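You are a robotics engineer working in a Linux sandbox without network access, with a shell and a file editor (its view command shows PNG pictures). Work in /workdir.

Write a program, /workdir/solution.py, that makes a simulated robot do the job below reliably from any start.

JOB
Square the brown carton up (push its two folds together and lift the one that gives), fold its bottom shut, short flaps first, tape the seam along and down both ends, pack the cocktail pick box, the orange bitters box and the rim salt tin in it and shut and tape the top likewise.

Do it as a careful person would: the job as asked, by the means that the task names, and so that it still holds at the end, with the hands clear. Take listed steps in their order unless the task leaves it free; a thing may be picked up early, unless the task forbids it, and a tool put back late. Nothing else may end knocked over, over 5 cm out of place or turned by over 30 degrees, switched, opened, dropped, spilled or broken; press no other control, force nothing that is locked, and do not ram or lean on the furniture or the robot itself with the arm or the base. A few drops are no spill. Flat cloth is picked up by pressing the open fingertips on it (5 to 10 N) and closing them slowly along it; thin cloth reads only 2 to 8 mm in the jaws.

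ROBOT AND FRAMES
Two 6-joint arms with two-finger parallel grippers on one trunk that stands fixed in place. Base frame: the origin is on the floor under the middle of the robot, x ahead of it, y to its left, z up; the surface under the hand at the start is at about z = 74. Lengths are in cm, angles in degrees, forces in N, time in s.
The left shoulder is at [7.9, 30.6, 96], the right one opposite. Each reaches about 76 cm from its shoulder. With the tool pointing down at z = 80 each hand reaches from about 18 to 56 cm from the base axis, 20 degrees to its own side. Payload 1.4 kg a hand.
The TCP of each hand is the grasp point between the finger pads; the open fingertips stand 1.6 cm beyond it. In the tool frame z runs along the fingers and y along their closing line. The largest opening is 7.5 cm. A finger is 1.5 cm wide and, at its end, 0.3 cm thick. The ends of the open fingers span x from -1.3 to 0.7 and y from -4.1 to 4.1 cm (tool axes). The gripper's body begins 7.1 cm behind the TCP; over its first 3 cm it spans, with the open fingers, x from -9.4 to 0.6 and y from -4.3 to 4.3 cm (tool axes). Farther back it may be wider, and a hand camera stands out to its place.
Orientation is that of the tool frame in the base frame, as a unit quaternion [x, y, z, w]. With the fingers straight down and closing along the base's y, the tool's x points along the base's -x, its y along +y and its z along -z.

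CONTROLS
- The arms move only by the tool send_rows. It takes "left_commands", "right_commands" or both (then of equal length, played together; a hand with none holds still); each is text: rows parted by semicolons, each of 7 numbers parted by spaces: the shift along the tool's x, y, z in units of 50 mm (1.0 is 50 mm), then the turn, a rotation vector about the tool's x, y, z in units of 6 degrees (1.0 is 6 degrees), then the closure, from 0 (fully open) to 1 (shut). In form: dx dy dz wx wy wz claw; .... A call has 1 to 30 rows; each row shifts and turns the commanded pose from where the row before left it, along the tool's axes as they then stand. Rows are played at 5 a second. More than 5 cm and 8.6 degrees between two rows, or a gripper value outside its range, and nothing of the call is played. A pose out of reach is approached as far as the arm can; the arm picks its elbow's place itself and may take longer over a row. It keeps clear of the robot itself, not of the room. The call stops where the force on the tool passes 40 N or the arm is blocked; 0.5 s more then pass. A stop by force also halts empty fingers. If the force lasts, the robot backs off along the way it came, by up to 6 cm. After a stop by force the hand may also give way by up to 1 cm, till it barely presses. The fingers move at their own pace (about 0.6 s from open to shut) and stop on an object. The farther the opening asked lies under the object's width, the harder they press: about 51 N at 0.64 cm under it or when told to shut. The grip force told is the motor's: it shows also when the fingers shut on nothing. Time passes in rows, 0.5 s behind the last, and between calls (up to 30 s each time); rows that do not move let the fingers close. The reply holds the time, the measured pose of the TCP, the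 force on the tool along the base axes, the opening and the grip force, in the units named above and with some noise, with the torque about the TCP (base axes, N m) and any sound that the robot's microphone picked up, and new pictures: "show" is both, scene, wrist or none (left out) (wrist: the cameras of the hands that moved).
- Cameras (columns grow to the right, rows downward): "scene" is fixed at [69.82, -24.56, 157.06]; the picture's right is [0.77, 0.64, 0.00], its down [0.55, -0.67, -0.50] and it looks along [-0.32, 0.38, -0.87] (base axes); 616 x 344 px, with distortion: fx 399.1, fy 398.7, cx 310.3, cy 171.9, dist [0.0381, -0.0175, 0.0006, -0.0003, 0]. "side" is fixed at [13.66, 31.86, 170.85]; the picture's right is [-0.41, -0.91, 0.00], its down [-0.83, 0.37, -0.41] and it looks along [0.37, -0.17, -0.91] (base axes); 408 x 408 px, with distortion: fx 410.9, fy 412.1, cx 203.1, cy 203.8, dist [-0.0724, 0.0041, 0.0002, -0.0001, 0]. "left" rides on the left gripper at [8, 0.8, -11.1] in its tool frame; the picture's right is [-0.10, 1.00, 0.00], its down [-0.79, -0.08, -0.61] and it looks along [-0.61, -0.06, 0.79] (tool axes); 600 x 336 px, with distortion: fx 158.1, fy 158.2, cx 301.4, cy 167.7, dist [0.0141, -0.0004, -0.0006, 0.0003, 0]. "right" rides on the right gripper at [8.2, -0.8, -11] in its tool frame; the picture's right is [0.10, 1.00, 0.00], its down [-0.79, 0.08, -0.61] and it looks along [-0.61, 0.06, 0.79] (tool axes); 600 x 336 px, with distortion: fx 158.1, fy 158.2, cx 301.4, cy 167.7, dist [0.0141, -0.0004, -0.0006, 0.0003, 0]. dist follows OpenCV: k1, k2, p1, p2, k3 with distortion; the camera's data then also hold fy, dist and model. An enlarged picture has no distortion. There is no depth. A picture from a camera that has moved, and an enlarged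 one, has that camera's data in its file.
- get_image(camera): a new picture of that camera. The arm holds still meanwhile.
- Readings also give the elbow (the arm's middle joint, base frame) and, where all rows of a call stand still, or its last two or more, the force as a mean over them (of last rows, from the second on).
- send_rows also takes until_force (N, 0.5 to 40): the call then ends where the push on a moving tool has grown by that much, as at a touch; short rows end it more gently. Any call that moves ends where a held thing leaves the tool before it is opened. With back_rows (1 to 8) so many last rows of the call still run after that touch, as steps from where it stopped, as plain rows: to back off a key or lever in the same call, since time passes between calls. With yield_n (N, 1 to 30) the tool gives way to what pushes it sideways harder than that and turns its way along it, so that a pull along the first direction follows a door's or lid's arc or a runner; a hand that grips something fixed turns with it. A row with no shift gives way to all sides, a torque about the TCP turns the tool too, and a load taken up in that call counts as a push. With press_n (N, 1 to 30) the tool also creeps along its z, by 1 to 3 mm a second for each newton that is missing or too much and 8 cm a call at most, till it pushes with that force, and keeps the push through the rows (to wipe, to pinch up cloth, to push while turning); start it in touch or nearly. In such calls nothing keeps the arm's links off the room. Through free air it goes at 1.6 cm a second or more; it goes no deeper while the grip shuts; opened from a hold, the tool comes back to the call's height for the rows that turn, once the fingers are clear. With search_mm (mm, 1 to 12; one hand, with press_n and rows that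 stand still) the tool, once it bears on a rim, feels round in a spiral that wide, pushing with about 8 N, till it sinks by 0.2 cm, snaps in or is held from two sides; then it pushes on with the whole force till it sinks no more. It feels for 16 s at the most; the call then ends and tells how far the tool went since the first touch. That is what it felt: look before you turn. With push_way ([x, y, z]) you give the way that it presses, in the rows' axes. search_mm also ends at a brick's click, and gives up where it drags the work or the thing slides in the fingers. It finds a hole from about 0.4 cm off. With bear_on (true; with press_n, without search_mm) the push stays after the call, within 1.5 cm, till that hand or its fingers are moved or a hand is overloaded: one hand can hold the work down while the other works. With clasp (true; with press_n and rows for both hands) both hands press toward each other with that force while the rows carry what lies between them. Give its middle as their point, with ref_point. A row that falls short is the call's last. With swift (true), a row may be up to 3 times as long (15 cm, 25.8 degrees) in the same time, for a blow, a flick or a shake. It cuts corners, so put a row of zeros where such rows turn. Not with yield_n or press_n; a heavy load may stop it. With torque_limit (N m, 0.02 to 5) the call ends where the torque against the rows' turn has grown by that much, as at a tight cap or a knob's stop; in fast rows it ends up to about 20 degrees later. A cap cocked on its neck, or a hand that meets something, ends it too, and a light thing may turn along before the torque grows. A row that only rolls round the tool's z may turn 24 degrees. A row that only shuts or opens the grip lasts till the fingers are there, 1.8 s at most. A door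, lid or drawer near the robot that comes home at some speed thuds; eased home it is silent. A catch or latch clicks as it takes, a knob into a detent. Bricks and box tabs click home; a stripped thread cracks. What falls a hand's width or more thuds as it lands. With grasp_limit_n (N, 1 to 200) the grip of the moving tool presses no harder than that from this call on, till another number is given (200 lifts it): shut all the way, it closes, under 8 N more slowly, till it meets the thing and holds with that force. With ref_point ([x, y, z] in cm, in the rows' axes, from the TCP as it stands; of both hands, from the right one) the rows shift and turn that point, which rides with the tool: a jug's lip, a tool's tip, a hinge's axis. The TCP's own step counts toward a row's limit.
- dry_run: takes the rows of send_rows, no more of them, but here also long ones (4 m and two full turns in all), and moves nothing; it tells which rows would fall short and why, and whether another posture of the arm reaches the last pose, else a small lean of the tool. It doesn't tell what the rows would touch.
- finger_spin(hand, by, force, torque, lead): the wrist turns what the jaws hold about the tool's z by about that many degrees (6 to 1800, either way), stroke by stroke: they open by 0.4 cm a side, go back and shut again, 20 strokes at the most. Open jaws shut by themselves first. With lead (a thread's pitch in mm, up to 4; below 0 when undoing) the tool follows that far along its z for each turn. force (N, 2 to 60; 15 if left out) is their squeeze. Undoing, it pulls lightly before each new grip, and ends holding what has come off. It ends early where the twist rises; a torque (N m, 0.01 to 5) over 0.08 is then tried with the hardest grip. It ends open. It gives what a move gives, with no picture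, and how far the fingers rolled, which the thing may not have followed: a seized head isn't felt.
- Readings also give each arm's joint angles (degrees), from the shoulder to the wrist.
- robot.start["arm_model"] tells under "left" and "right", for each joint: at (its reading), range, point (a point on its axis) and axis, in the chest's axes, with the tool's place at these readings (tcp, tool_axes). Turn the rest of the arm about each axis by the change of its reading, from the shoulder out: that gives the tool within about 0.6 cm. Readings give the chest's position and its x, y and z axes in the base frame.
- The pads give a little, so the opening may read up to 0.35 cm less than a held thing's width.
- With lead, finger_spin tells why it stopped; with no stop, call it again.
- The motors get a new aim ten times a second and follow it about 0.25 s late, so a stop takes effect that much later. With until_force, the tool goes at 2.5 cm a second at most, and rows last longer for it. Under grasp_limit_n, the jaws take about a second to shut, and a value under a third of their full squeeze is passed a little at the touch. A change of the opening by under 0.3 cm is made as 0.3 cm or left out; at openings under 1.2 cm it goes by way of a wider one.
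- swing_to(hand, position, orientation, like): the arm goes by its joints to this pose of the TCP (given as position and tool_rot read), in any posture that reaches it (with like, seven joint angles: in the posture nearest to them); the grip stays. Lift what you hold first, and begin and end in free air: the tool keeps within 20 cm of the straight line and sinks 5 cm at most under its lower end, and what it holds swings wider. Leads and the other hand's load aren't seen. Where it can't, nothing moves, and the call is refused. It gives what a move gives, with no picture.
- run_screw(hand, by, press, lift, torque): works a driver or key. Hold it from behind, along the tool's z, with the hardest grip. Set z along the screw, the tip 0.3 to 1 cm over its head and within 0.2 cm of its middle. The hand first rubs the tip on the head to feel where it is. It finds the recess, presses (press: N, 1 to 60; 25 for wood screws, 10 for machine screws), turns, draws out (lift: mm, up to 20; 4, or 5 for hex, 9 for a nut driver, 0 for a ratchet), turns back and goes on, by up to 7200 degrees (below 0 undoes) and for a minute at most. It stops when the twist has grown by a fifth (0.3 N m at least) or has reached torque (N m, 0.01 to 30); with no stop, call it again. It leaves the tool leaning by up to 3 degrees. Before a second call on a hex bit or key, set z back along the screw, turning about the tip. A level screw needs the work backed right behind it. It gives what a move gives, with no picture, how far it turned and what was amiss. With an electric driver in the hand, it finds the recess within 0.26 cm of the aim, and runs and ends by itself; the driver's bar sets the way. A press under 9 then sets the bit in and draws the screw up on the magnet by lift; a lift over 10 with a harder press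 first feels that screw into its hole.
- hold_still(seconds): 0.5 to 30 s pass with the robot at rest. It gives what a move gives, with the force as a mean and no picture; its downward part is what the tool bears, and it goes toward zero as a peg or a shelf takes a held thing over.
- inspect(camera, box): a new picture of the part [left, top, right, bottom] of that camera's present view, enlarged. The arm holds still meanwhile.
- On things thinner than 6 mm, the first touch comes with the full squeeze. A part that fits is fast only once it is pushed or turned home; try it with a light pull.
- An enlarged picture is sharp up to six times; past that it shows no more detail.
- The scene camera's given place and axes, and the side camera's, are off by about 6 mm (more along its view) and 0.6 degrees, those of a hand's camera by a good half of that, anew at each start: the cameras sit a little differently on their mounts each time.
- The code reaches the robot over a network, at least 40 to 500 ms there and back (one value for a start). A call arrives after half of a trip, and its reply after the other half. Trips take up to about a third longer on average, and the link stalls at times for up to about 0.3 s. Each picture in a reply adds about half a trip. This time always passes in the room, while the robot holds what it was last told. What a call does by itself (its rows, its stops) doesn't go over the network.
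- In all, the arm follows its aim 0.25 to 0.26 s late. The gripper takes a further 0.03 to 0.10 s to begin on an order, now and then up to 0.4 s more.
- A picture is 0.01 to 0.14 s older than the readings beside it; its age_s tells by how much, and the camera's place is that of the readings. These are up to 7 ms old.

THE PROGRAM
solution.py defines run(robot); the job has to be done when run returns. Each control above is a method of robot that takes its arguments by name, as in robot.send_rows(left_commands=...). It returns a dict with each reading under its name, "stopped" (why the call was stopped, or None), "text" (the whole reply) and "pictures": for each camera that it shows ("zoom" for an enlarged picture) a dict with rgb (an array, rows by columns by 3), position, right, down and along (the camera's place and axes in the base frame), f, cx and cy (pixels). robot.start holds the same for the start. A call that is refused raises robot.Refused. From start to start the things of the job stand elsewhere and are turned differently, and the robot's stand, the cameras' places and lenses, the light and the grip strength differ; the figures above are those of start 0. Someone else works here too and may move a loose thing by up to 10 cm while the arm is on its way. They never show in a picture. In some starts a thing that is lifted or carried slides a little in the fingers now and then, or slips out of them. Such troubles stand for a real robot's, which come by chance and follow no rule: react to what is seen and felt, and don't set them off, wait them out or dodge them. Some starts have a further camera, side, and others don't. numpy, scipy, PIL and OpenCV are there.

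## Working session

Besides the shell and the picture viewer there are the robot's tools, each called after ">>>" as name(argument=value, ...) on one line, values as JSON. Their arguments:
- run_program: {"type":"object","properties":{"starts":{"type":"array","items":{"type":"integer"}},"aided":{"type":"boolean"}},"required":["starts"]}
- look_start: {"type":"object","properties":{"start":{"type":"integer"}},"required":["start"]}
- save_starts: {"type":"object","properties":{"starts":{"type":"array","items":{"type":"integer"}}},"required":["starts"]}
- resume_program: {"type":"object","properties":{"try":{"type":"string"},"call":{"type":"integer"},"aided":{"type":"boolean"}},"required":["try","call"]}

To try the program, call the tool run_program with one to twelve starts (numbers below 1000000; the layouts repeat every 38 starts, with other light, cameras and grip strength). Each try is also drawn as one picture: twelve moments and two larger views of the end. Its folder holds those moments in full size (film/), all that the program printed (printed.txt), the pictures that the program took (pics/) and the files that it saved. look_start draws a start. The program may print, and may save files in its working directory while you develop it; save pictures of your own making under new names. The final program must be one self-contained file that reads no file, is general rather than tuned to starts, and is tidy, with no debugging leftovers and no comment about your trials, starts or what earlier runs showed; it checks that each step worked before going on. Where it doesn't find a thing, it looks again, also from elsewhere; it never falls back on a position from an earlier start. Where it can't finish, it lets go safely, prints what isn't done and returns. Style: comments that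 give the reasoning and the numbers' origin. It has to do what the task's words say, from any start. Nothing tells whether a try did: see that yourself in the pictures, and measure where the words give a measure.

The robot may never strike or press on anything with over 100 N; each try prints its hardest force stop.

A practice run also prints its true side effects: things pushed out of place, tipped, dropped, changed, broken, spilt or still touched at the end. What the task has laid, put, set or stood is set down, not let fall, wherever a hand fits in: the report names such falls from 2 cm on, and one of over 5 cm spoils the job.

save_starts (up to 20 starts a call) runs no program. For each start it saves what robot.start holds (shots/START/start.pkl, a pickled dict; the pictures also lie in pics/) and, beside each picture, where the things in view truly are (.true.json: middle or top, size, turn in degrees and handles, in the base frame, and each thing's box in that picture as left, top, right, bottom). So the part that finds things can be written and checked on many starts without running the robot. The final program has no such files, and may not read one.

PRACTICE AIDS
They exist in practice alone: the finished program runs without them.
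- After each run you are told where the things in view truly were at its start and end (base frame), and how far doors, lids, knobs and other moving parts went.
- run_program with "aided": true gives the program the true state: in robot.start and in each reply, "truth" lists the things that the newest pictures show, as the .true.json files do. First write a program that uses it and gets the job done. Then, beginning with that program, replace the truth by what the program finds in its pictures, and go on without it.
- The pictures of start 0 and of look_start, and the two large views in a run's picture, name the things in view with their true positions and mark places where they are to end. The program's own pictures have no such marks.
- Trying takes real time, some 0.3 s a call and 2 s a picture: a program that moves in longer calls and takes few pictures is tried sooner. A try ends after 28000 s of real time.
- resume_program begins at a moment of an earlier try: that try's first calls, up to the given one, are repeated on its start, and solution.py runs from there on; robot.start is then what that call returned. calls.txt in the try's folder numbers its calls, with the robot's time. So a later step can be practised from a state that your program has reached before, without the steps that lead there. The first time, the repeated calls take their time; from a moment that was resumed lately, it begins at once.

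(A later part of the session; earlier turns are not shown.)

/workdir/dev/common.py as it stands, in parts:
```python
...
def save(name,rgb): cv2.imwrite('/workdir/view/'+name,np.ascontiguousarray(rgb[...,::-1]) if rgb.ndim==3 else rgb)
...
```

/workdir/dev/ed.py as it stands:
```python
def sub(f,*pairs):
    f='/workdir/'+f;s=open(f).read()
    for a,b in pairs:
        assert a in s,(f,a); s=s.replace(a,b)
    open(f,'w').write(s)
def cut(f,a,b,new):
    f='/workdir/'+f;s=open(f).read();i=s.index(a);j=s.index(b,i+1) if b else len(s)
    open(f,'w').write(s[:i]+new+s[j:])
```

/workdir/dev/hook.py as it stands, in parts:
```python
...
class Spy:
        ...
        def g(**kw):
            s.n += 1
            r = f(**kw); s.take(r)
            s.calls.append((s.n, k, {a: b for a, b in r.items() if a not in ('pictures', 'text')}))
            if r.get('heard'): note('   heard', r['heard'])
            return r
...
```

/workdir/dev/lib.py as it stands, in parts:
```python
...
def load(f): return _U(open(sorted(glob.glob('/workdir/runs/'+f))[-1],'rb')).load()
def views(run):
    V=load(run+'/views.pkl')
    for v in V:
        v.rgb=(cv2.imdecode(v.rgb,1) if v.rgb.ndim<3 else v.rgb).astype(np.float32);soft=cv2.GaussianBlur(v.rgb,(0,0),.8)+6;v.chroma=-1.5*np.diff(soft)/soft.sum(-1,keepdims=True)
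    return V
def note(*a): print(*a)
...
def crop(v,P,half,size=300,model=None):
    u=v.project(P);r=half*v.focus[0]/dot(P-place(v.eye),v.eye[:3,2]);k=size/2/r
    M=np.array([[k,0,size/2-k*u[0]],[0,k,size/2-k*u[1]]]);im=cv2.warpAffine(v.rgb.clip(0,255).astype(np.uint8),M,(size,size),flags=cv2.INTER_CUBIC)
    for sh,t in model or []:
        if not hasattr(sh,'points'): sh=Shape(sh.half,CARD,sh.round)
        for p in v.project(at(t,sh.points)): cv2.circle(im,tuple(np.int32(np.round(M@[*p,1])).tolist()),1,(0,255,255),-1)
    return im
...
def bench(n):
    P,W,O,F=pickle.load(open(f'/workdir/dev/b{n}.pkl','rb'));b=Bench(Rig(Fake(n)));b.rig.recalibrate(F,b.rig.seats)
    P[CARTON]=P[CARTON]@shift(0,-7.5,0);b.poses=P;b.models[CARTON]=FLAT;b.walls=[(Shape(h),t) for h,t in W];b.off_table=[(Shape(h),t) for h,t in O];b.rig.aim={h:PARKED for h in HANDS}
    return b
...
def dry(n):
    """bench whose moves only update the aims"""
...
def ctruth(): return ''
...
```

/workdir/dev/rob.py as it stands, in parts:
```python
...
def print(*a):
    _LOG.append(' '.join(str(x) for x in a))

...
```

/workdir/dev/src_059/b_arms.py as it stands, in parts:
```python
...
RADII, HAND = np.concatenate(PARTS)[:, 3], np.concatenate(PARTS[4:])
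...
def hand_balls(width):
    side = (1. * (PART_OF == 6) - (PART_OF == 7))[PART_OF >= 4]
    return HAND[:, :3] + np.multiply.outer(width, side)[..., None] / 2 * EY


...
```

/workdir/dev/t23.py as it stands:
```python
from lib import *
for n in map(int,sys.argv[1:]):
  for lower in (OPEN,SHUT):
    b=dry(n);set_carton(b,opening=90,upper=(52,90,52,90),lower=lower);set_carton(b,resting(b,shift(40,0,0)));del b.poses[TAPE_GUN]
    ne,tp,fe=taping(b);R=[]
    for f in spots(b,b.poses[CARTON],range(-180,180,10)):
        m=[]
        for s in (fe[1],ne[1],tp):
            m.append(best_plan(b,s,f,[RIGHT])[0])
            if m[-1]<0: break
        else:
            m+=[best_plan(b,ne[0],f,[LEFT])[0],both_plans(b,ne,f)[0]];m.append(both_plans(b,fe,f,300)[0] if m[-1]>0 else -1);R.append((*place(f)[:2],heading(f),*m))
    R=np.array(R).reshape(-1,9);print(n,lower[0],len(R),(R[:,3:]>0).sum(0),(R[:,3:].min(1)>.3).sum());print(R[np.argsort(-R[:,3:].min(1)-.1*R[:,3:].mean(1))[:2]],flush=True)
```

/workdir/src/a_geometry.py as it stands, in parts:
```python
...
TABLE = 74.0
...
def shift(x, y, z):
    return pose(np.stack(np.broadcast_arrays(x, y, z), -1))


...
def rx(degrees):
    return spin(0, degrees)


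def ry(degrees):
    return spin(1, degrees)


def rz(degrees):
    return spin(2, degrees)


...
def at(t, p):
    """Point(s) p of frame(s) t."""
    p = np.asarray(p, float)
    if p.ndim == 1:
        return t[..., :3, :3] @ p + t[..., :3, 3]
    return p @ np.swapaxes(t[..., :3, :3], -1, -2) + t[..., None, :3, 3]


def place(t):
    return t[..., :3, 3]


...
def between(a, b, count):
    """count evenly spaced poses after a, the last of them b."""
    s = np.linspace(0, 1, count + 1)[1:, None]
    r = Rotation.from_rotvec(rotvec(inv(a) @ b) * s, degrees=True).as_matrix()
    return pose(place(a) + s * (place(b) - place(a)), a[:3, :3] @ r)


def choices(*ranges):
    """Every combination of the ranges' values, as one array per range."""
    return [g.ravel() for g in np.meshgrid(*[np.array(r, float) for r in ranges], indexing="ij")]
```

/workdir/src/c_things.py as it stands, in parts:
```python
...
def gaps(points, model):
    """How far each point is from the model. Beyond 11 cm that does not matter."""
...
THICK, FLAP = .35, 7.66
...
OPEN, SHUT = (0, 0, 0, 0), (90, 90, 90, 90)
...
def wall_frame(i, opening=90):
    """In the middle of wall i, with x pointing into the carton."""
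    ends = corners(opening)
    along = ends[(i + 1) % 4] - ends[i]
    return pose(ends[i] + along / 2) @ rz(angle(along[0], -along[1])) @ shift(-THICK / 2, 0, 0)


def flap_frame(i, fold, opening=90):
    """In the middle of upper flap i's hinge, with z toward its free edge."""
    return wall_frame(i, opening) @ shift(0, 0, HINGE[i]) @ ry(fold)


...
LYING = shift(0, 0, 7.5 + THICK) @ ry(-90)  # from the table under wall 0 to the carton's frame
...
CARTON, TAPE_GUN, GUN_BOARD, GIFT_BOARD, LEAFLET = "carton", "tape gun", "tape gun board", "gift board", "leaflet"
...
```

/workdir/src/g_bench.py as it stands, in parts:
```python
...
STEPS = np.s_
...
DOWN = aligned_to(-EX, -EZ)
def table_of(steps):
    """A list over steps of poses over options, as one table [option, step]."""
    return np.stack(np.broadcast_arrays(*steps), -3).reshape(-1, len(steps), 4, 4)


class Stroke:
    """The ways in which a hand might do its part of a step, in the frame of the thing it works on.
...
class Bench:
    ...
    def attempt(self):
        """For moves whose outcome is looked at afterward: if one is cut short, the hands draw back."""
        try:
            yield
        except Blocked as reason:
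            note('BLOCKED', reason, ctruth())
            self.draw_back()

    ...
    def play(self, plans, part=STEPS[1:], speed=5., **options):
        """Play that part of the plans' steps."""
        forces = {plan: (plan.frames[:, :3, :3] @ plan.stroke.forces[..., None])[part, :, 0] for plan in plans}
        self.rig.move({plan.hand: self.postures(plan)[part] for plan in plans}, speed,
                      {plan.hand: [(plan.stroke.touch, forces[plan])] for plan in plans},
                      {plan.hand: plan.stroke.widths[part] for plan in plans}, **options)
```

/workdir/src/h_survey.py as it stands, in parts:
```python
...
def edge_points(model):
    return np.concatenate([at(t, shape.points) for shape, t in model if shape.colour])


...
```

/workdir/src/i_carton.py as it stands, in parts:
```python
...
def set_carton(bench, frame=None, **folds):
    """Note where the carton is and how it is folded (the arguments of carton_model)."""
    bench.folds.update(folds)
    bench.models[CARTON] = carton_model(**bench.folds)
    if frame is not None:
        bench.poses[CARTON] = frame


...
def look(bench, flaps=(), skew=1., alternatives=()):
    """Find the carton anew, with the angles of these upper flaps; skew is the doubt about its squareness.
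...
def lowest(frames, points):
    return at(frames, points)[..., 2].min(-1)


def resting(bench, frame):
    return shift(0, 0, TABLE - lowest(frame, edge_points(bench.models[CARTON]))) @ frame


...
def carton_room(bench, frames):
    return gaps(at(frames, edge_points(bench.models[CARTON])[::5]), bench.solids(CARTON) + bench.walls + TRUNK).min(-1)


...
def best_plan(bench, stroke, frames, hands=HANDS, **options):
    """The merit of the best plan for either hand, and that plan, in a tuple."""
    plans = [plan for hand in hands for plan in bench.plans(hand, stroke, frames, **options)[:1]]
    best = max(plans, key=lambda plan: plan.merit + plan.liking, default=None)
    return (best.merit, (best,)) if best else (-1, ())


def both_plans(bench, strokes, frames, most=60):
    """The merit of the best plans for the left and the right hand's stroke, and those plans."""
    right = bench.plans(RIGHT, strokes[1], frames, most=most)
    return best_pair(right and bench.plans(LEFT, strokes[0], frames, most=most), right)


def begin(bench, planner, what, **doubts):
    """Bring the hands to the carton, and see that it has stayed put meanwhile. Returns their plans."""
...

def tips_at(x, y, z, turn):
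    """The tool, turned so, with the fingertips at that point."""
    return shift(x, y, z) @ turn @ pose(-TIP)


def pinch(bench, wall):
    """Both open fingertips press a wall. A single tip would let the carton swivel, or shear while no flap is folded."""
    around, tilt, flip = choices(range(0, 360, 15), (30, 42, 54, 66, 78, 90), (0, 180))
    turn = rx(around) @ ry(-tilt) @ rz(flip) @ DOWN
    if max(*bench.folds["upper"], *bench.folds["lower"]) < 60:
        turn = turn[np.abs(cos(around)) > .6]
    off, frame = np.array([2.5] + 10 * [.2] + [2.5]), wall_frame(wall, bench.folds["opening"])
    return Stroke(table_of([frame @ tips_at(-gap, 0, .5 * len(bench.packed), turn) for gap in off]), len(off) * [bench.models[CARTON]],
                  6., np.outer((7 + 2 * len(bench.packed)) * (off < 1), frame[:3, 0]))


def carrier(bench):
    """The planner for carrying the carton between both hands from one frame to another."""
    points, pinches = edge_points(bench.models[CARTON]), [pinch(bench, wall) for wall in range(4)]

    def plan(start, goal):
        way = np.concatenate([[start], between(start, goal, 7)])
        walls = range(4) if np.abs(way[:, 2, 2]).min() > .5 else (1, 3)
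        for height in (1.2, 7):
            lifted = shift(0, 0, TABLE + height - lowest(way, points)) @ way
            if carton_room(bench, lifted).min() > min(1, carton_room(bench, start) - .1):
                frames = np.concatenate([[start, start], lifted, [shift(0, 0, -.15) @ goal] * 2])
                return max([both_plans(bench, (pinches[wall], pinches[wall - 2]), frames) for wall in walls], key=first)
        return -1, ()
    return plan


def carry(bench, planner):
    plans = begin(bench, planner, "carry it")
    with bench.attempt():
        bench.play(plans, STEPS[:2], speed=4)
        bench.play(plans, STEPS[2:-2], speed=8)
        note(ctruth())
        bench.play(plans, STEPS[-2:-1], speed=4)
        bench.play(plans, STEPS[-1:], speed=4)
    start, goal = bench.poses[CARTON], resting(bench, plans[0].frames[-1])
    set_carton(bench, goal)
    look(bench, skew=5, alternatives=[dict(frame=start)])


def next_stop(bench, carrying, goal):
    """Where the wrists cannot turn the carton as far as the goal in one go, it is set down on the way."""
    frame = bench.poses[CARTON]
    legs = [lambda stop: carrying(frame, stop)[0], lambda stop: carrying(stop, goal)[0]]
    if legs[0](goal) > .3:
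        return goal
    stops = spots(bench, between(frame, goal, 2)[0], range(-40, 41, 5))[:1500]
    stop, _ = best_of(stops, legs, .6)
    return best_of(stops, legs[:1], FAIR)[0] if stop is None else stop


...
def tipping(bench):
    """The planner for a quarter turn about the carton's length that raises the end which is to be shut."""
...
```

>>> run_program(starts=[1,2,5,6], aided=true)

```text
start 1: the program ran to its end; ended at 300 s after 147 calls; force stops 0; side effects: none; picture: runs/062_start1/film.png
truly, at the start (base frame, cm): brown carton middle [35.2, 8.2, 74.2], turned -91.0 degrees; cocktail pick box middle [42.6, 41.6, 76.0], turned -11.0 degrees; brown carton inside top [30.8, 8.3, 81.8], turned -91.0 degrees; orange bitters box middle [44.4, 50.4, 76.9], turned -11.0 degrees; rim salt tin middle [40.8, 32.5, 76.8], turned -11.0 degrees; brown carton front bottom flap middle [26.3, 8.4, 74.2], turned to 0.0 degrees (shut 90.0, open 0.0); brown carton left bottom flap middle [26.8, 11.4, 74.8], turned to 0.0 degrees (shut 90.0, open 0.0); brown carton back bottom flap middle [26.0, -6.6, 75.1], turned to 0.0 degrees (shut 90.0, open 0.0); brown carton left wall middle [35.3, 11.2, 74.8], turned to 2.0 degrees (shut 90.0, open 0.0); brown carton back wall middle [34.9, -6.8, 75.1], turned to 178.0 degrees (shut 90.0, open 0.0); brown carton right bottom flap middle [26.3, -9.6, 74.4], turned to -0.0 degrees (shut 90.0, open 0.0); brown carton right wall middle [34.8, -9.8, 74.4], turned to 2.0 degrees (shut 90.0, open 0.0); brown carton left top flap middle [43.8, 11.0, 74.8], turned to 0.0 degrees (shut 90.0, open 0.0); brown carton front top flap middle [44.1, 8.0, 74.2], turned to 0.0 degrees (shut 90.0, open 0.0);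 brown carton back top flap middle [43.8, -7.0, 75.1], turned to 0.0 degrees (shut 90.0, open 0.0); brown carton right top flap middle [43.3, -10.0, 74.4], turned to -0.0 degrees (shut 90.0, open 0.0)
truly, at the end (base frame, cm): brown carton middle [31.4, 18.5, 74.2], turned -97.0 degrees; cocktail pick box middle [43.0, 42.5, 76.0], turned -9.0 degrees; orange bitters box middle [44.5, 51.4, 76.9], turned -9.0 degrees; rim salt tin middle [41.5, 33.4, 76.8], turned -9.0 degrees; brown carton back bottom flap middle [21.6, 11.7, 87.3], turned to 0.0 degrees (shut 90.0, open 0.0); brown carton back wall middle [30.5, 10.6, 87.3], turned to 122.0 degrees (shut 90.0, open 0.0); brown carton back top flap middle [39.3, 9.5, 87.3], turned to 0.1 degrees (shut 90.0, open 0.0); brown carton right bottom flap middle [21.2, 5.0, 80.6], turned to -0.0 degrees (shut 90.0, open 0.0); brown carton right wall middle [29.6, 4.0, 80.6], turned to 58.0 degrees (shut 90.0, open 0.0); brown carton left bottom flap middle [23.8, 26.2, 80.8], turned to -0.0 degrees (shut 90.0, open 0.0); brown carton left wall middle [32.3, 25.1, 80.8], turned to 58.0 degrees (shut 90.0, open 0.0); brown carton right top flap middle [38.1, 2.9, 80.6], turned to -0.0 degrees (shut 90.0, open 0.0); brown carton front bottom flap middle [22.6, 19.6, 74.2], turned to 0.0 degrees (shut 90.0, open 0.0); brown carton left top flap middle [40.7, 24.0, 80.8], turned to 1.6 degrees (shut 90.0, open 0.0); brown carton front top flap middle [40.3, 17.4, 74.2], turned to 0.0 degrees (shut 90.0, open 0.0); red tape gun middle [39.9, -32.6, 77.8], turned 6.0 degrees
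truly, parts that move: brown carton front bottom flap turns from 90 (shut) to 0 (open) degrees: 0 at the start, 0 to 0 on the way, 0 at the end; brown carton left bottom flap turns from 90 (shut) to 0 (open) degrees: 0 at the start, 0 to 0 on the way, -0 at the end; brown carton back bottom flap turns from 90 (shut) to 0 (open) degrees: 0 at the start, 0 to 0 on the way, 0 at the end; brown carton left wall turns from 90 (shut) to 0 (open) degrees: 2 at the start, 2 to 135 on the way, 58 at the end; brown carton back wall turns from 90 (shut) to 0 (open) degrees: 178 at the start, 45 to 178 on the way, 122 at the end; brown carton right bottom flap turns from 90 (shut) to 0 (open) degrees: -0 at the start, -0 to -0 on the way, -0 at the end; brown carton right wall turns from 90 (shut) to 0 (open) degrees: 2 at the start, 2 to 135 on the way, 58 at the end; brown carton left top flap turns from 90 (shut) to 0 (open) degrees: 0 at the start, 0 to 2.5 on the way, 1.6 at the end

start 2: the program ran to its end; ended at 1017 s after 476 calls; force stops 1, the hardest at 42 N; side effects: none; picture: runs/062_start2/film.png
truly, at the start (base frame, cm): brown carton middle [37.1, 4.4, 74.2], turned -74.0 degrees; cocktail pick box middle [53.5, 39.4, 76.0], turned 143.0 degrees; brown carton inside top [32.8, 3.2, 81.8], turned -74.0 degrees; orange bitters box middle [48.2, 32.1, 76.9], turned 143.0 degrees; rim salt tin middle [59.1, 46.9, 76.8], turned 143.0 degrees; brown carton left bottom flap middle [28.1, 5.0, 74.8], turned to 0.0 degrees (shut 90.0, open 0.0); brown carton front bottom flap middle [28.5, 2.0, 74.2], turned to 0.0 degrees (shut 90.0, open 0.0); brown carton left wall middle [36.3, 7.3, 74.8], turned to 2.0 degrees (shut 90.0, open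 0.0); brown carton back bottom flap middle [32.7, -12.5, 75.1], turned to 0.0 degrees (shut 90.0, open 0.0); brown carton back wall middle [41.2, -10.0, 75.1], turned to 178.0 degrees (shut 90.0, open 0.0); brown carton left top flap middle [44.4, 9.6, 74.8], turned to 0.0 degrees (shut 90.0, open 0.0); brown carton front top flap middle [45.6, 6.8, 74.2], turned to 0.0 degrees (shut 90.0, open 0.0); brown carton back top flap middle [49.7, -7.6, 75.1], turned to 0.0 degrees (shut 90.0, open 0.0); gift board middle [53.8, 39.8, 74.4], turned 143.0 degrees
truly, at the end (base frame, cm): brown carton middle [35.2, 18.9, 74.6], turned -86.0 degrees; cocktail pick box middle [53.7, 39.8, 76.0], turned 143.0 degrees; orange bitters box middle [48.3, 32.6, 76.9], turned 143.0 degrees; rim salt tin middle [59.3, 47.2, 76.8], turned 143.0 degrees; brown carton back bottom flap middle [26.9, 10.0, 87.4], turned to -0.0 degrees (shut 90.0, open 0.0); brown carton back wall middle [35.7, 10.6, 87.4], turned to 121.5 degrees (shut 90.0, open 0.0); brown carton left bottom flap middle [26.3, 24.9, 81.5], turned to -0.8 degrees (shut 90.0, open 0.0); brown carton back top flap middle [44.6, 11.2, 87.5], turned to -0.8 degrees (shut 90.0, open 0.0); brown carton left wall middle [34.8, 25.4, 81.5], turned to 58.5 degrees (shut 90.0, open 0.0); brown carton right bottom flap middle [27.7, 3.6, 80.5], turned to 0.0 degrees (shut 90.0, open 0.0); brown carton right wall middle [36.2, 4.1, 80.5], turned to 58.5 degrees (shut 90.0, open 0.0); brown carton left top flap middle [43.3, 25.9, 81.5], turned to 0.5 degrees (shut 90.0, open 0.0); brown carton front bottom flap middle [26.4, 18.3, 74.6], turned to 1.0 degrees (shut 90.0, open 0.0); brown carton right top flap middle [44.7, 4.7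, 80.6], turned to 1.0 degrees (shut 90.0, open 0.0); brown carton front top flap middle [44.1, 19.5, 74.7], turned to 1.6 degrees (shut 90.0, open 0.0)
truly, parts that move: brown carton left bottom flap turns from 90 (shut) to 0 (open) degrees: 0 at the start, -1.3 to 0 on the way, -0.8 at the end; brown carton front bottom flap turns from 90 (shut) to 0 (open) degrees: 0 at the start, 0 to 1.5 on the way, 1 at the end; brown carton left wall turns from 90 (shut) to 0 (open) degrees: 2 at the start, 2 to 135 on the way, 58.5 at the end; brown carton back bottom flap turns from 90 (shut) to 0 (open) degrees: 0 at the start, -0.4 to 0.7 on the way, -0 at the end; brown carton back wall turns from 90 (shut) to 0 (open) degrees: 178 at the start, 45 to 178 on the way, 121.5 at the end; brown carton left top flap turns from 90 (shut) to 0 (open) degrees: 0 at the start, -0.7 to 0.5 on the way, 0.5 at the end; brown carton front top flap turns from 90 (shut) to 0 (open) degrees: 0 at the start, 0 to 1.6 on the way, 1.6 at the end; brown carton back top flap turns from 90 (shut) to 0 (open) degrees: 0 at the start, -1 to 0.8 on the way, -0.8 at the end

start 5: the program ran to its end; ended at 538 s after 251 calls; force stops 1, the hardest at 44 N; side effects: none; picture: runs/062_start5/film.png
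truly, at the start (base frame, cm): brown carton middle [35.7, 10.9, 74.2], turned -84.0 degrees; cocktail pick box middle [45.3, 38.0, 76.0], turned -115.0 degrees; brown carton inside top [31.3, 10.4, 81.8], turned -84.0 degrees; orange bitters box middle [53.4, 34.1, 76.9], turned -115.0 degrees; rim salt tin middle [36.9, 42.0, 76.8], turned -115.0 degrees; brown carton back bottom flap middle [28.5, -5.0, 75.1], turned to 0.0 degrees (shut 90.0, open 0.0); brown carton front bottom flap middle [26.9, 9.9, 74.2], turned to 0.1 degrees (shut 90.0, open 0.0); brown carton left bottom flap middle [26.9, 13.0, 74.8], turned to 0.0 degrees (shut 90.0, open 0.0); brown carton back wall middle [37.4, -4.0, 75.1], turned to 178.0 degrees (shut 90.0, open 0.0); brown carton right bottom flap middle [29.3, -7.9, 74.4], turned to -0.0 degrees (shut 90.0, open 0.0); brown carton left wall middle [35.4, 13.9, 74.8], turned to 2.0 degrees (shut 90.0, open 0.0); brown carton right wall middle [37.7, -7.0, 74.4], turned to 2.0 degrees (shut 90.0, open 0.0); gift board middle [44.8, 38.2, 74.4], turned -115.0 degrees; brown carton back top flap middle [46.2, -3.0, 75.1], turned to 0.0 degrees (shut 90.0, open 0.0); brown carton front top flap middle [44.5, 11.9, 74.2], turned to 0.1 degrees (shut 90.0, open 0.0); brown carton left top flap middle [43.8, 14.8, 74.8], turned to 0.0 degrees (shut 90.0, open 0.0)
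truly, at the end (base frame, cm): brown carton middle [33.1, 16.7, 74.2], turned -84.0 degrees; cocktail pick box middle [45.3, 38.0, 76.0], turned -115.0 degrees; orange bitters box middle [53.4, 34.1, 76.9], turned -115.0 degrees; rim salt tin middle [36.9, 42.0, 76.8], turned -115.0 degrees; brown carton back bottom flap middle [24.9, 10.9, 88.7], turned to 1.3 degrees (shut 90.0, open 0.0); brown carton back wall middle [33.7, 11.9, 88.7], turned to 108.8 degrees (shut 90.0, open 0.0); brown carton back top flap middle [42.5, 12.9, 88.7], turned to 0.6 degrees (shut 90.0, open 0.0); brown carton left bottom flap middle [23.8, 23.9, 81.5], turned to 1.1 degrees (shut 90.0, open 0.0); brown carton left wall middle [32.2, 24.9, 81.5], turned to 71.2 degrees (shut 90.0, open 0.0); brown carton right bottom flap middle [26.2, 2.8, 81.4], turned to 0.9 degrees (shut 90.0, open 0.0); brown carton left top flap middle [40.7, 25.8, 81.5], turned to 1.1 degrees (shut 90.0, open 0.0); brown carton right wall middle [34.6, 3.7, 81.4], turned to 71.2 degrees (shut 90.0, open 0.0); brown carton front bottom flap middle [24.3, 15.7, 74.2], turned to 1.1 degrees (shut 90.0, open 0.0); brown carton right top flap middle [43.1, 4.6, 81.4], turned to -0.1 degrees (shut 90.0, open 0.0); brown carton front top flap middle [42.0, 17.7, 74.3], turned to 1.1 degrees (shut 90.0, open 0.0); red tape gun middle [38.0, -26.8, 77.8], turned 10.0 degrees
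truly, parts that move: brown carton back bottom flap turns from 90 (shut) to 0 (open) degrees: 0 at the start, 0 to 4.8 on the way, 1.3 at the end; brown carton front bottom flap turns from 90 (shut) to 0 (open) degrees: 0.1 at the start, 0 to 5.3 on the way, 1.1 at the end; brown carton left bottom flap turns from 90 (shut) to 0 (open) degrees: 0 at the start, 0 to 1.2 on the way, 1.1 at the end; brown carton back wall turns from 90 (shut) to 0 (open) degrees: 178 at the start, 45 to 178 on the way, 108.8 at the end; brown carton right bottom flap turns from 90 (shut) to 0 (open) degrees: -0 at the start, -0 to 1.2 on the way, 0.9 at the end; brown carton left wall turns from 90 (shut) to 0 (open) degrees: 2 at the start, 2 to 135 on the way, 71.2 at the end; brown carton right wall turns from 90 (shut) to 0 (open) degrees: 2 at the start, 2 to 135 on the way, 71.2 at the end; brown carton back top flap turns from 90 (shut) to 0 (open) degrees: 0 at the start, 0 to 0.6 on the way, 0.6 at the end

start 6: the program ran to its end; ended at 328 s after 139 calls; force stops 1, the hardest at 45 N; side effects: none; picture: runs/062_start6/film.png
truly, at the start (base frame, cm): brown carton middle [32.6, 0.3, 74.2], turned -90.0 degrees; cocktail pick box middle [31.0, 28.9, 76.0], turned 42.0 degrees; brown carton inside top [28.1, 0.4, 81.8], turned -90.0 degrees; orange bitters box middle [25.0, 35.6, 76.9], turned 42.0 degrees; rim salt tin middle [37.3, 22.0, 76.8], turned 42.0 degrees; gift board middle [31.4, 28.5, 74.4], turned 42.0 degrees; brown carton left bottom flap middle [24.1, 3.4, 74.8], turned to 0.0 degrees (shut 90.0, open 0.0); brown carton front bottom flap middle [23.7, 0.4, 74.2], turned to 0.0 degrees (shut 90.0, open 0.0); brown carton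 left wall middle [32.6, 3.3, 74.8], turned to 2.0 degrees (shut 90.0, open 0.0); brown carton back bottom flap middle [23.6, -14.6, 75.1], turned to 0.0 degrees (shut 90.0, open 0.0); brown carton back wall middle [32.4, -14.7, 75.1], turned to 178.0 degrees (shut 90.0, open 0.0); brown carton left top flap middle [41.1, 3.3, 74.8], turned to 0.0 degrees (shut 90.0, open 0.0); brown carton front top flap middle [41.4, 0.3, 74.2], turned to 0.0 degrees (shut 90.0, open 0.0); brown carton right bottom flap middle [23.9, -17.6, 74.4], turned to -0.0 degrees (shut 90.0, open 0.0); brown carton right wall middle [32.4, -17.7, 74.4], turned to 2.0 degrees (shut 90.0, open 0.0); brown carton back top flap middle [41.3, -14.7, 75.1], turned to 0.0 degrees (shut 90.0, open 0.0)
truly, at the end (base frame, cm): brown carton middle [32.3, 2.3, 74.2], turned -97.0 degrees; cocktail pick box middle [31.0, 28.9, 76.0], turned 42.0 degrees; orange bitters box middle [25.0, 35.6, 76.9], turned 42.0 degrees; rim salt tin middle [37.3, 22.0, 76.8], turned 42.0 degrees; brown carton back bottom flap middle [22.8, -2.8, 88.2], turned to 0.0 degrees (shut 90.0, open 0.0); brown carton back wall middle [31.6, -3.8, 88.2], turned to 114.2 degrees (shut 90.0, open 0.0); brown carton right bottom flap middle [22.3, -10.4, 81.1], turned to -0.0 degrees (shut 90.0, open 0.0); brown carton left bottom flap middle [24.7, 10.8, 81.3], turned to 0.0 degrees (shut 90.0, open 0.0); brown carton right wall middle [30.7, -11.4, 81.1], turned to 65.8 degrees (shut 90.0, open 0.0); brown carton back top flap middle [40.4, -4.8, 88.2], turned to 0.9 degrees (shut 90.0, open 0.0); brown carton left wall middle [33.2, 9.8, 81.3], turned to 65.8 degrees (shut 90.0, open 0.0); brown carton right top flap middle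 [39.2, -12.3, 81.2], turned to 1.4 degrees (shut 90.0, open 0.0); brown carton left top flap middle [41.6, 8.8, 81.3], turned to 1.5 degrees (shut 90.0, open 0.0); brown carton front bottom flap middle [23.5, 3.3, 74.2], turned to 0.7 degrees (shut 90.0, open 0.0); gift board middle [31.3, 28.5, 74.4], turned 42.0 degrees; brown carton front top flap middle [41.1, 1.2, 74.2], turned to 0.3 degrees (shut 90.0, open 0.0)
truly, parts that move: brown carton left bottom flap turns from 90 (shut) to 0 (open) degrees: 0 at the start, 0 to 0 on the way, 0 at the end; brown carton front bottom flap turns from 90 (shut) to 0 (open) degrees: 0 at the start, 0 to 0.7 on the way, 0.7 at the end; brown carton left wall turns from 90 (shut) to 0 (open) degrees: 2 at the start, 2 to 135 on the way, 65.8 at the end; brown carton back bottom flap turns from 90 (shut) to 0 (open) degrees: 0 at the start, 0 to 0 on the way, 0 at the end; brown carton back wall turns from 90 (shut) to 0 (open) degrees: 178 at the start, 45 to 178 on the way, 114.2 at the end; brown carton left top flap turns from 90 (shut) to 0 (open) degrees: 0 at the start, 0 to 3.5 on the way, 1.5 at the end; brown carton front top flap turns from 90 (shut) to 0 (open) degrees: 0 at the start, 0 to 0.3 on the way, 0.3 at the end; brown carton right bottom flap turns from 90 (shut) to 0 (open) degrees: -0 at the start, -0 to -0 on the way, -0 at the end
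```

```bash
cd /workdir/dev; cat /tmp/d0.txt; head -12 /tmp/d1.txt | cut -c1-300; cat > S <<'E'
#!/bin/bash
# S run: one short summary per start
for d in /workdir/runs/$1*; do echo "$(basename $d): $(grep '== s' $d/log.txt | awk '{printf "%s@%s ", $3, $1}') $(grep '== s' $d/log.txt | tail -1 | grep -o '[0-9]*s cpu.*')"; grep "MISHAP\|BLOCKED\|GAVE\|DONE\|FAIL\|False" $d/log.txt | cut -c1-${2:-150} | head -${3:-4}; done
E
chmod +x S; ./S 062
```

```text
17 0 39 [39 39 39 39 39  0] 0
[[38. -3. 10.  1.  1.  1.  1.  1. -1.]
 [38. -3. 20.  1.  1.  1.  1.  1. -1.]]
17 90 19 [19 19 19 19 19  1] 0
[[41.   -6.    0.    1.    0.98  1.    1.    0.98  0.22]
 [41.    0.   10.    1.    1.    1.    1.    1.   -1.  ]]
12 0 10 [10 10 10 10 10  0] 0
[[47. 12. 60.  1.  1.  1.  1.  1. -1.]
 [44. 15. 70.  1.  1.  1.  1.  1. -1.]]
12 90 10 [10 10 10 10 10  1] 1
[[47.   12.   70.    1.    1.    1.    1.    1.    0.46]
 [50.   15.   60.    1.    1.    1.    1.    1.   -1.  ]]
16 0 0 [0 0 0 0 0 0] 0
[]
16 90 0 [0 0 0 0 0 0] 0
[]
3 0 103 [103 103 103  55  55   4] 3
[[ 44.   -18.    50.     1.     1.     1.     1.     1.     1.  ]
 [ 44.   -21.    40.     1.     0.74   1.     1.     0.74   0.96]]
3 90 48 [48 48 48 34 34  4] 3
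[[ 44.   -30.   -20.     1.     1.     1.     0.56   0.56   0.57]
 [ 44.   -21.    20.     1.     0.82   1.     1.     0.82   0.37]]
28 0 164 [164 164 164   9   9   1] 1
[[ 44.   -27.    30.     1.     1.     1.     1.     1.     0.64]
 [ 41.   -21.    10.     1.     1.     1.     1.     1.    -1.  ]]
28 90 94 [94 94 94  4  4  0] 0
[[ 41. -21.  10.   1.   1.   1.   1.   1.  -1.]
 [ 44. -27.  10.   1.   1.   1.   1.   1.  -1.]]
21 slide .28 .66 34.8  4.8 81.85 47  9  81.85|slide 1|<1 6s>|<2 6s>|pos -1 .69 41. 15. -20 20|<3 16s>|fetch gun -1 1 . . . 59.99|pos -1 .83 41. 12. -100 -20|pos -1 .90 44. 9. -105 -55|pos -1 .90 41. 9. -100 -80|<4 73s>|pos -1 .66 38. 9. -20 -100|pos -1 .66 35. 9. -25 -55|<5 136s>|<6 139s>|<7 141s>|<
062_start1: s0@0 s1@65 s2@105  253s cpu 39
121 MISHAP Trouble('the carton does not look as it should') look:1301 < carry:1423 < stand_up:1474
129 MISHAP Trouble('the carton does not look as it should') look:1301
135 MISHAP Trouble('the carton does not look as it should') look:1301
141 MISHAP Trouble('the carton does not look as it should') look:1301
062_start2: s0@0 s1@64 s2@434  849s cpu 77
88 BLOCKED stopped in row 12 (right hand): the arm was blocked (hand on something outside); the commanded pose is now the measured one |C 35.8 9.8 76.
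298 BLOCKED stopped in row 11 (left hand): the force on the tool passed its limit at 42 N (the readings are from after the stop); the commanded pose i
349 BLOCKED stopped in row 14 (left hand): the arm was blocked (hand on something outside); the commanded pose is now the measured one |C 33.6 13.1 74
389 MISHAP Trouble('the hands cannot get at the carton to square it up') begin:1367 < square_up:1582
062_start5: s0@0 s1@65 s2@179  402s cpu 48
220 BLOCKED stopped in row 5 (left hand): the force on the tool passed its limit at 44 N (the readings are from after the stop); the commanded pose is
227 position -1 0.20 False
227 MISHAP Trouble('the hands cannot get at the carton to carry it') begin:1367 < carry:1414 < stand_up:1474
233 position -1 0.20 False
062_start6: s0@0 s1@65 s2@81  226s cpu 29
92 BLOCKED stopped in row 3 (right hand): the force on the tool passed its limit at 45 N (the readings are from after the stop); the commanded pose is
114 position -1 0.20 False
114 MISHAP Trouble('the hands cannot get at the carton to carry it') begin:1367 < carry:1414 < stand_up:1474
121 position -1 0.20 False
```

```bash
cd /workdir/dev; cat > W <<'E'
#!/bin/bash
# W run from to: log without flap truth
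/workdir/dev/G $1 400 | awk -v a=$2 -v b=$3 '$1+0>=a && $1+0<=b' | sed -E 's/ b [-0-9 ]+ t [-0-9 ]+$//; s/\[\] //; s/y None t None //' | grep -v "look \[[0-9. ]\{2,4\}\] \[[-0. 1]*\]" | cut -c1-120
E
chmod +x W; ./W 062_start6 66 112; echo; ./W 062_start1 66 121; echo; ./W 062_start5 66 130 | grep -v "square it"; ./C 062_start6 83 92 | cut -c1-125
```

```text
76 |C 32.6 -2.3 81.7 y -92.0 t 46 W 135
81 look [2.2 7.5 1.4 2.6 2.9 7.5 7.5] [-0.1 7.1] 88.95 0.7 |C 32.4 0.2 74.2 y -90.0 t 0 W 88
81 == s2 stand it bottom up 226s cpu 29
81 carry it 0.56 
91 |C 32.0 1.8 74.2 y -90.0 t 0 W 78
92 BLOCKED stopped in row 3 (right hand): the force on the tool passed its limit at 45 N (the readings are from after th
99 look [0.9 8.4] [-0.7 0.4] 78.04 0.7 |C 31.7 1.9 74.2 y -89.0 t 0 W 78
99 position -1 1 (([41., -6.]), -9, 1)
99 carry it 0.62 
108 |C 31.7 2.0 76.1 y -100.0 t 10 W 60

77 look [8.8 8.3] [-0.3 -1. ] 2.30 0.5 |C W 2
77 slide 0.30 0.81 [40.7 2.1 81.8] [32. -3. 81.8]
77 slide it 1.00 ['left']
88 look [9.3 1.8] [1.7 0.3] 2.38 0.4 |C W 2
88 square it up 0.76 
100 |C 33.4 2.3 81.8 y -86.0 t 47 W 135
105 look [1.7 8.5 1.2 1.5 2.7 8.5 8.5] [-0.2 7.5] 88.69 0.5 |C 33.1 4.9 74.2 y -85.0 t 0 W 88
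105 == s2 stand it bottom up 253s cpu 39
105 carry it 0.76 
115 |C 31.9 13.8 74.2 y -85.0 t 0 W 52
121 look [ 0. -0.5 1.1 0. 0.8 1. 1. 0.8 0.5 1.8] [-2.3 10.5] 85.99 4.1 |C 31.1 18.5 74.2 y -95.0 t 0 W 42
121 MISHAP Trouble('the carton does not look as it should') look:1301 < carry:1423 < stand_up:1474

77 look [9. 8.5] [-0.1 -0.7] 2.19 0.3 |C W 2
77 slide 0.37 0.87 [37.9 5.3 81.8] [44. 3. 81.8]
77 slide it 1.00 ['left']
88 look [9. 1.3] [-0.9 0.7] 1.99 0.3 |C W 2
99 |C 41.5 13.1 74.2 y -78.0 t 0 W 2
104 look [8.7 1.6 8.2 3.1 2.9 1.9 2.1] [-0.2 1.9] 2.27 0.3 |C 41.5 13.1 74.2 y -78.0 t 0 W 2
104 slide 0.17 0.94 [42.9 5.6 81.8] [44. 3. 81.8]
104 slide it 1.00 ['left']
117 look [9.1 8.7] [-0.2 1.3] 2.03 0.3 |C W 2
128 |C 42.5 10.7 74.2 y -78.0 t 0 W 2
83 [31.9 13.1 81.8] 0.0 [ 0  0 -1] [ 31.5 -13.1  81.9] 0.0 [ 0 -1  0] C 32.4 0.2 74.2 -90.0 0 88 0 0 0 0 0 0 0 0 
84 [31.9 13.1 81.7] 6.03 [ 0  0 -1] [ 31.6 -13.1  81.9] 6.06 [0 0 0] C 32.4 0.2 74.2 -90.0 0 88 0 0 0 0 0 0 0 0 
89 [31.   9.9 82.2] 6.03 [0 1 1] [ 31.2 -10.6  82.2] 6.06 [ 0 -1 -2] C 33.3 0.8 77.4 -83.0 18 62 0 0 0 0 0 0 0 0 
90 [31.6  9.7 90.4] 6.03 [-2  0  0] [ 31.4 -10.5  90. ] 6.06 [-1  0  0] C 32.2 2.2 77.0 -89.0 16 65 0 0 1 0 0 0 0 0 
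91 [32.7  9.2 91.6] 5.9 [ 1 12 17] [ 32.8 -10.4  91.9] 5.85 [ -2 -24  26] C 32.0 1.8 74.2 -90.0 0 78 0 0 1 0 0 0 0 0 
92 [32.7  9.1 92.1] 6.03 [-2  1  1] [ 33.  -10.4  92.6] 6.03 [ 0 -1  4] C 32.0 1.9 74.2 -90.0 0 77 0 0 1 0 0 0 0 0 stopped in
```

```bash
cd /workdir/dev; cat > a.py <<'E'
from lib import *
for s in (6,1):
    b=load(f'062_start{s}/cp_s2_*');m,P=tipping(b)(b.poses[CARTON])
    for p in P:
        t=p.frames[1]@p.tools[1];g=gaps(at(p.tools[1],hand_balls(6.)),p.stroke.scenes[1])-HAND[:,3];i=np.argsort(g)[:6]
        print(p.hand,'x',t[:3,0],'y',t[:3,1],'z',t[:3,2],i,g[i])
V=views('062_start6');K=b=load('062_start6/cp_s2_*').poses[CARTON]
ims=[crop(v,place(K),24,340) for v in V if 84<v.call<87]+[cv2.resize(np.uint8(v.rgb),(607,340))[:,130:470] for v in V if 86<v.call<89]
save('p.png',np.hstack(ims))
E
python3 a.py; ./C 062_start1 108 115 | cut -c1-125
```

```text
left x [ 0.65  0.41 -0.64] y [ 0.71 -0.02  0.71] z [ 0.28 -0.91 -0.3 ] [15 25 26 16 34 18] [-0.06 -0.06  0.58  0.58  0.88  0.91]
right x [-0.57  0.58  0.58] y [ 0.71 -0.02  0.71] z [ 0.42  0.81 -0.4 ] [15 25 16 26 17 27] [-0.1  -0.1   0.73  0.73  1.62  1.62]
left x [-0.52 -0.64  0.56] y [-0.71 -0.04 -0.71] z [ 0.48 -0.76 -0.43] [25 15 16 26 17 27] [-0.1  -0.1   0.73  0.73  1.62  1.62]
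right x [-0.61  0.53  0.59] y [0.71 0.04 0.71] z [ 0.35  0.85 -0.4 ] [25 15 16 26 17 27] [-0.1  -0.1   0.73  0.73  1.62  1.62]
108 [32.6 17.9 81.9] 5.95 [0 0 0] [34.7 -8.5 81.8] 5.98 [ 1  0 -2] C 33.1 4.9 74.2 -85.0 0 88 0 0 0 0 0 0 0 0 
113 [32.3 15.3 82.3] 5.95 [0 2 1] [34.1 -5.9 82. ] 5.98 [ 1 -2 -1] C 34.2 5.7 76.6 -79.0 13 70 0 0 0 0 0 0 0 0 
114 [32.6 15.  90.8] 5.95 [-1 -1  0] [34.4 -5.6 90.6] 5.98 [-2  0  0] C 32.7 9.7 74.2 -86.0 0 73 0 0 0 0 0 0 0 0 
115 [33.2 15.  89. ] 5.95 [0 0 1] [34.9 -5.5 88.9] 5.98 [-2  0  1] C 31.9 13.8 74.2 -85.0 0 52 0 0 0 0 0 0 0 0 
```

View /workdir/view/p.png

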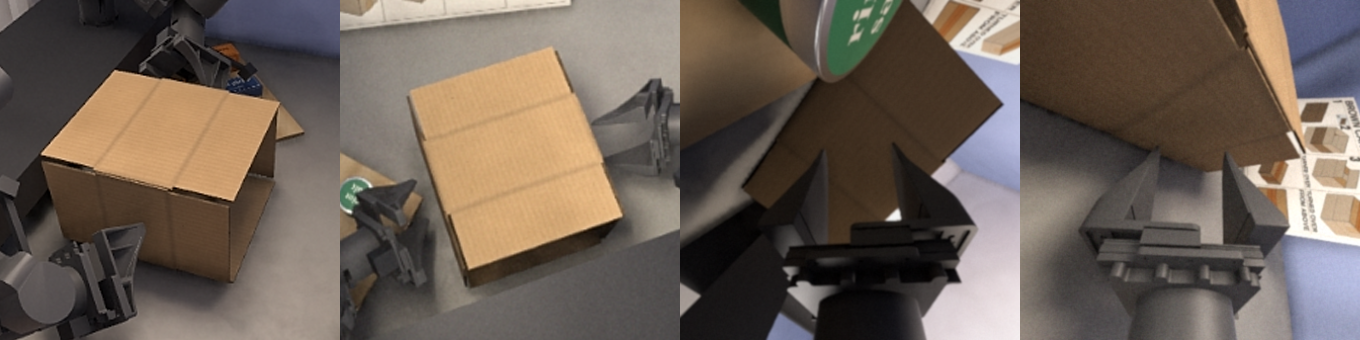

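```bash
cd /workdir/dev
cat > b.py <<'E'
from ed import *
cut('src/i_carton.py','def pinch(','def next_stop(','''def pinch(bench, wall):
    """Both open fingertips press a wall; about a single one the carton would swivel."""
    around, tilt, flip = choices(range(0, 360, 15), (30, 42, 54, 66, 78, 90), (0, 180))
    turn, frame = rx(around) @ ry(-tilt) @ rz(flip) @ DOWN, wall_frame(wall, bench.folds["opening"])
    return Stroke(table_of([frame @ tips_at(-gap, 0, .5 * len(bench.packed), turn) for gap in (2.5, .2, .2)])[:, CARRYING],
                  len(CARRYING) * [bench.models[CARTON]], 6., np.outer((8 + 2 * len(bench.packed)) * (CARRYING == 2), frame[:3, 0]))


def by_the_flap(bench, flap):
    """The jaws take a long flap by its free edge."""
    y, slant, flip = choices((-6, -3, 0, 3, 6), range(-66, 67, 11), (90, 270))
    frame, turn = flap_frame(flap, bench.folds["upper"][flap], bench.folds["opening"]), rx(slant) @ rz(flip) @ DOWN
    return Stroke(table_of([frame @ tips_at(0, y, FLAP + z, turn) for z in (3.5, -2, -2)])[:, CARRYING],
                  len(CARRYING) * [bench.models[CARTON]], 4. * (CARRYING < 2), touching=10, liking=-np.abs(y) / 40)


def carrier(bench):
    """The planner for taking the carton from one frame to another.

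    It is carried between both hands once folded flaps brace it; before that, they would squash
    it flat. While it is empty, one hand can lead it by a flap, from which it sags onto the table.
    """
    points, upper = edge_points(bench.models[CARTON]), bench.folds["upper"]
    pinches = [pinch(bench, wall) for wall in range(4) if max(*upper, *bench.folds["lower"]) > 60]
    grips = [by_the_flap(bench, flap) for flap in (0, 2) if upper[flap] < 10 and not bench.packed]

    def plan(start, goal):
        way, results = np.concatenate([[start], between(start, goal, 7)]), [(-1, ())]
        for height in (1, 7):
            lifted = shift(0, 0, TABLE + height - lowest(way, points)) @ way
            if carton_room(bench, lifted).min() > min(1, carton_room(bench, start) - .1):
                frames = np.concatenate([3 * [start], lifted, 3 * [shift(0, 0, -.15) @ goal]])
                results += [best_plan(bench, grip, frames) for grip in grips if height == 1]
                results += [both_plans(bench, (pinches[wall], pinches[wall - 2]), frames) for wall in range(len(pinches))]
                break
        return max(results, key=first)
    return plan


def carry(bench, planner):
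    plans = begin(bench, planner, "carry it")
    with bench.attempt():
        bench.play(plans, STEPS[:2], speed=4)
        bench.play(plans, STEPS[2:3], speed=3, rest=6, grasp_limit_n=20)
        note(ctruth())
        bench.play(plans, STEPS[3:-3], speed=8)
        note(ctruth())
        bench.play(plans, STEPS[-3:-2], speed=4)
        bench.play(plans, STEPS[-2:-1], speed=4, rest=4)
        bench.play(plans, STEPS[-1:])
    start, goal = bench.poses[CARTON], resting(bench, plans[0].frames[-1])
    set_carton(bench, goal)
    look(bench, skew=5, alternatives=[dict(frame=start)])


''')
sub('src/i_carton.py',("def tips_at(","CARRYING = np.array([0, 1] + 10 * [2] + [1, 0])  # step by step: clear of the carton, at it, holding it\n\n\ndef tips_at("))
E
python3 b.py; cat > a.py <<'E'
from lib import *
b=dry(0);set_carton(b,opening=90);b.poses={CARTON:b.poses[CARTON]};b.walls=[];b.off_table=[]
for name,R,lower in (('tube',LYING,OPEN),):
    set_carton(b,R,lower=lower);p=tipping(b);t0=time.time();print(name)
    for y in (0,12,24):
        print(y,' | '.join(''.join('%d'%(9.9*max(0,p(resting(b,shift(x,y,0)@rz(a)@R))[0])) for a in range(-60,61,15)) for x in (30,35,40,45)))
E
python3 a.py; ./C 062_start5 95 99 | cut -c1-125;./C 062_start5 125 128 | cut -c1-125; ./W 062_start2 64 300 | grep -v "look\|slide it" | cut -c1-60 | paste - - - | head -12
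```

```text
tube
0 000000000 | 000000000 | 000000000 | 000000000
12 000000000 | 000000000 | 000000000 | 000000000
24 000000000 | 000000000 | 000000000 | 000000000
96 [39.4 20.7 75.5] 0.0 [-1  0  1] [45.2 -6.4 86.7] 0.0 [0 0 0] C 41.5 13.1 74.2 -78.0 0 2 0 0 0 0 0 - 0 0 
97 [40.6 15.1 89.9] 0.0 [-1  0  0] [43.7  1.5 89.6] 0.0 [-1  0  0] C 41.5 13.1 74.2 -78.0 0 2 0 0 0 0 0 - 0 0 
98 [40.9 13.4 91.4] 0.0 [0 0 0] [43.   4.1 91.3] 0.0 [-2 -1  1] C 41.5 13.1 74.2 -78.0 0 2 0 0 0 0 0 - 0 0 
99 [40.9 13.4 91.4] 0.0 [1 0 1] [43.   4.1 91.3] 0.0 [-1 -1  0] C 41.5 13.1 74.2 -78.0 0 2 0 0 0 0 0 - 0 0 
125 [40.2 21.2 75.7] 0.0 [0 0 0] [46.  -6.4 86.7] 0.0 [ 2  0 -1] C 42.5 10.7 74.2 -78.0 0 2 0 0 0 0 0 - 0 0 
126 [40.9 17.1 88. ] 0.0 [ 0  0 -1] [44.3  2.  89.8] 0.0 [0 0 0] C 42.5 10.7 74.2 -78.0 0 2 0 0 0 0 0 - 0 0 
127 [41.2 13.9 91.5] 0.0 [ 0 -1  0] [43.6  4.7 91.6] 0.0 [2 0 0] C 42.5 10.7 74.2 -78.0 0 2 0 0 0 0 0 - 0 0 
128 [41.2 13.9 91.5] 0.0 [-1  0  0] [43.6  4.7 91.6] 0.0 [3 0 0] C 42.5 10.7 74.2 -78.0 0 2 0 0 0 0 0 - 0 0 
64 cocktail pick box 0.57	64 rim salt tin 0.42	64 orange bitters box 0.61
64 tape gun 0.66	64 == s1 square the carton up 172s cpu 26	64 slide 0.28 0.96 [39.5 -2.8 81.8] [41. 0. 81.8]
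77 square it up 0.74 	88 BLOCKED stopped in row 12 (right hand): the arm was block	94 slide 0.28 0.96 [40.5 3.8 81.8] [41. 3. 81.8]
106 slide 0.28 0.96 [40.5 3.8 81.8] [41. 3. 81.8]	117 slide 0.28 0.96 [40.5 3.8 81.8] [41. 3. 81.8]	128 square it up 0.31 
140 |C 36.4 9.2 74.2 y -56.0 t 0 W 2	146 slide 0.28 0.96 [41.1 3. 81.8] [41. 3. 81.8]	160 slide 0.28 0.96 [41. 3. 81.8] [41. 3. 81.8]
171 slide 0.28 0.96 [41. 3. 81.8] [41. 3. 81.8]	182 square it up 0.31 	194 |C 36.7 9.4 74.2 y -58.0 t 0 W 2
200 slide 0.28 0.96 [41.2 3. 81.8] [41. 0. 81.8]	214 slide 0.28 0.85 [41.1 3. 81.8] [41. 3. 81.8]	225 slide 0.28 0.85 [41.2 3. 81.8] [41. 3. 81.8]
236 square it up 0.41 	248 |C 36.7 10.7 74.2 y -61.0 t 0 W 2	253 slide 0.28 0.86 [40.7 4.1 81.8] [41. 3. 81.8]
267 slide 0.28 0.86 [40.7 4.1 81.8] [41. 3. 81.8]	278 slide 0.28 0.86 [40.7 4.1 81.8] [41. 3. 81.8]	289 square it up 0.44 
298 BLOCKED stopped in row 11 (left hand): the force on the 		
```

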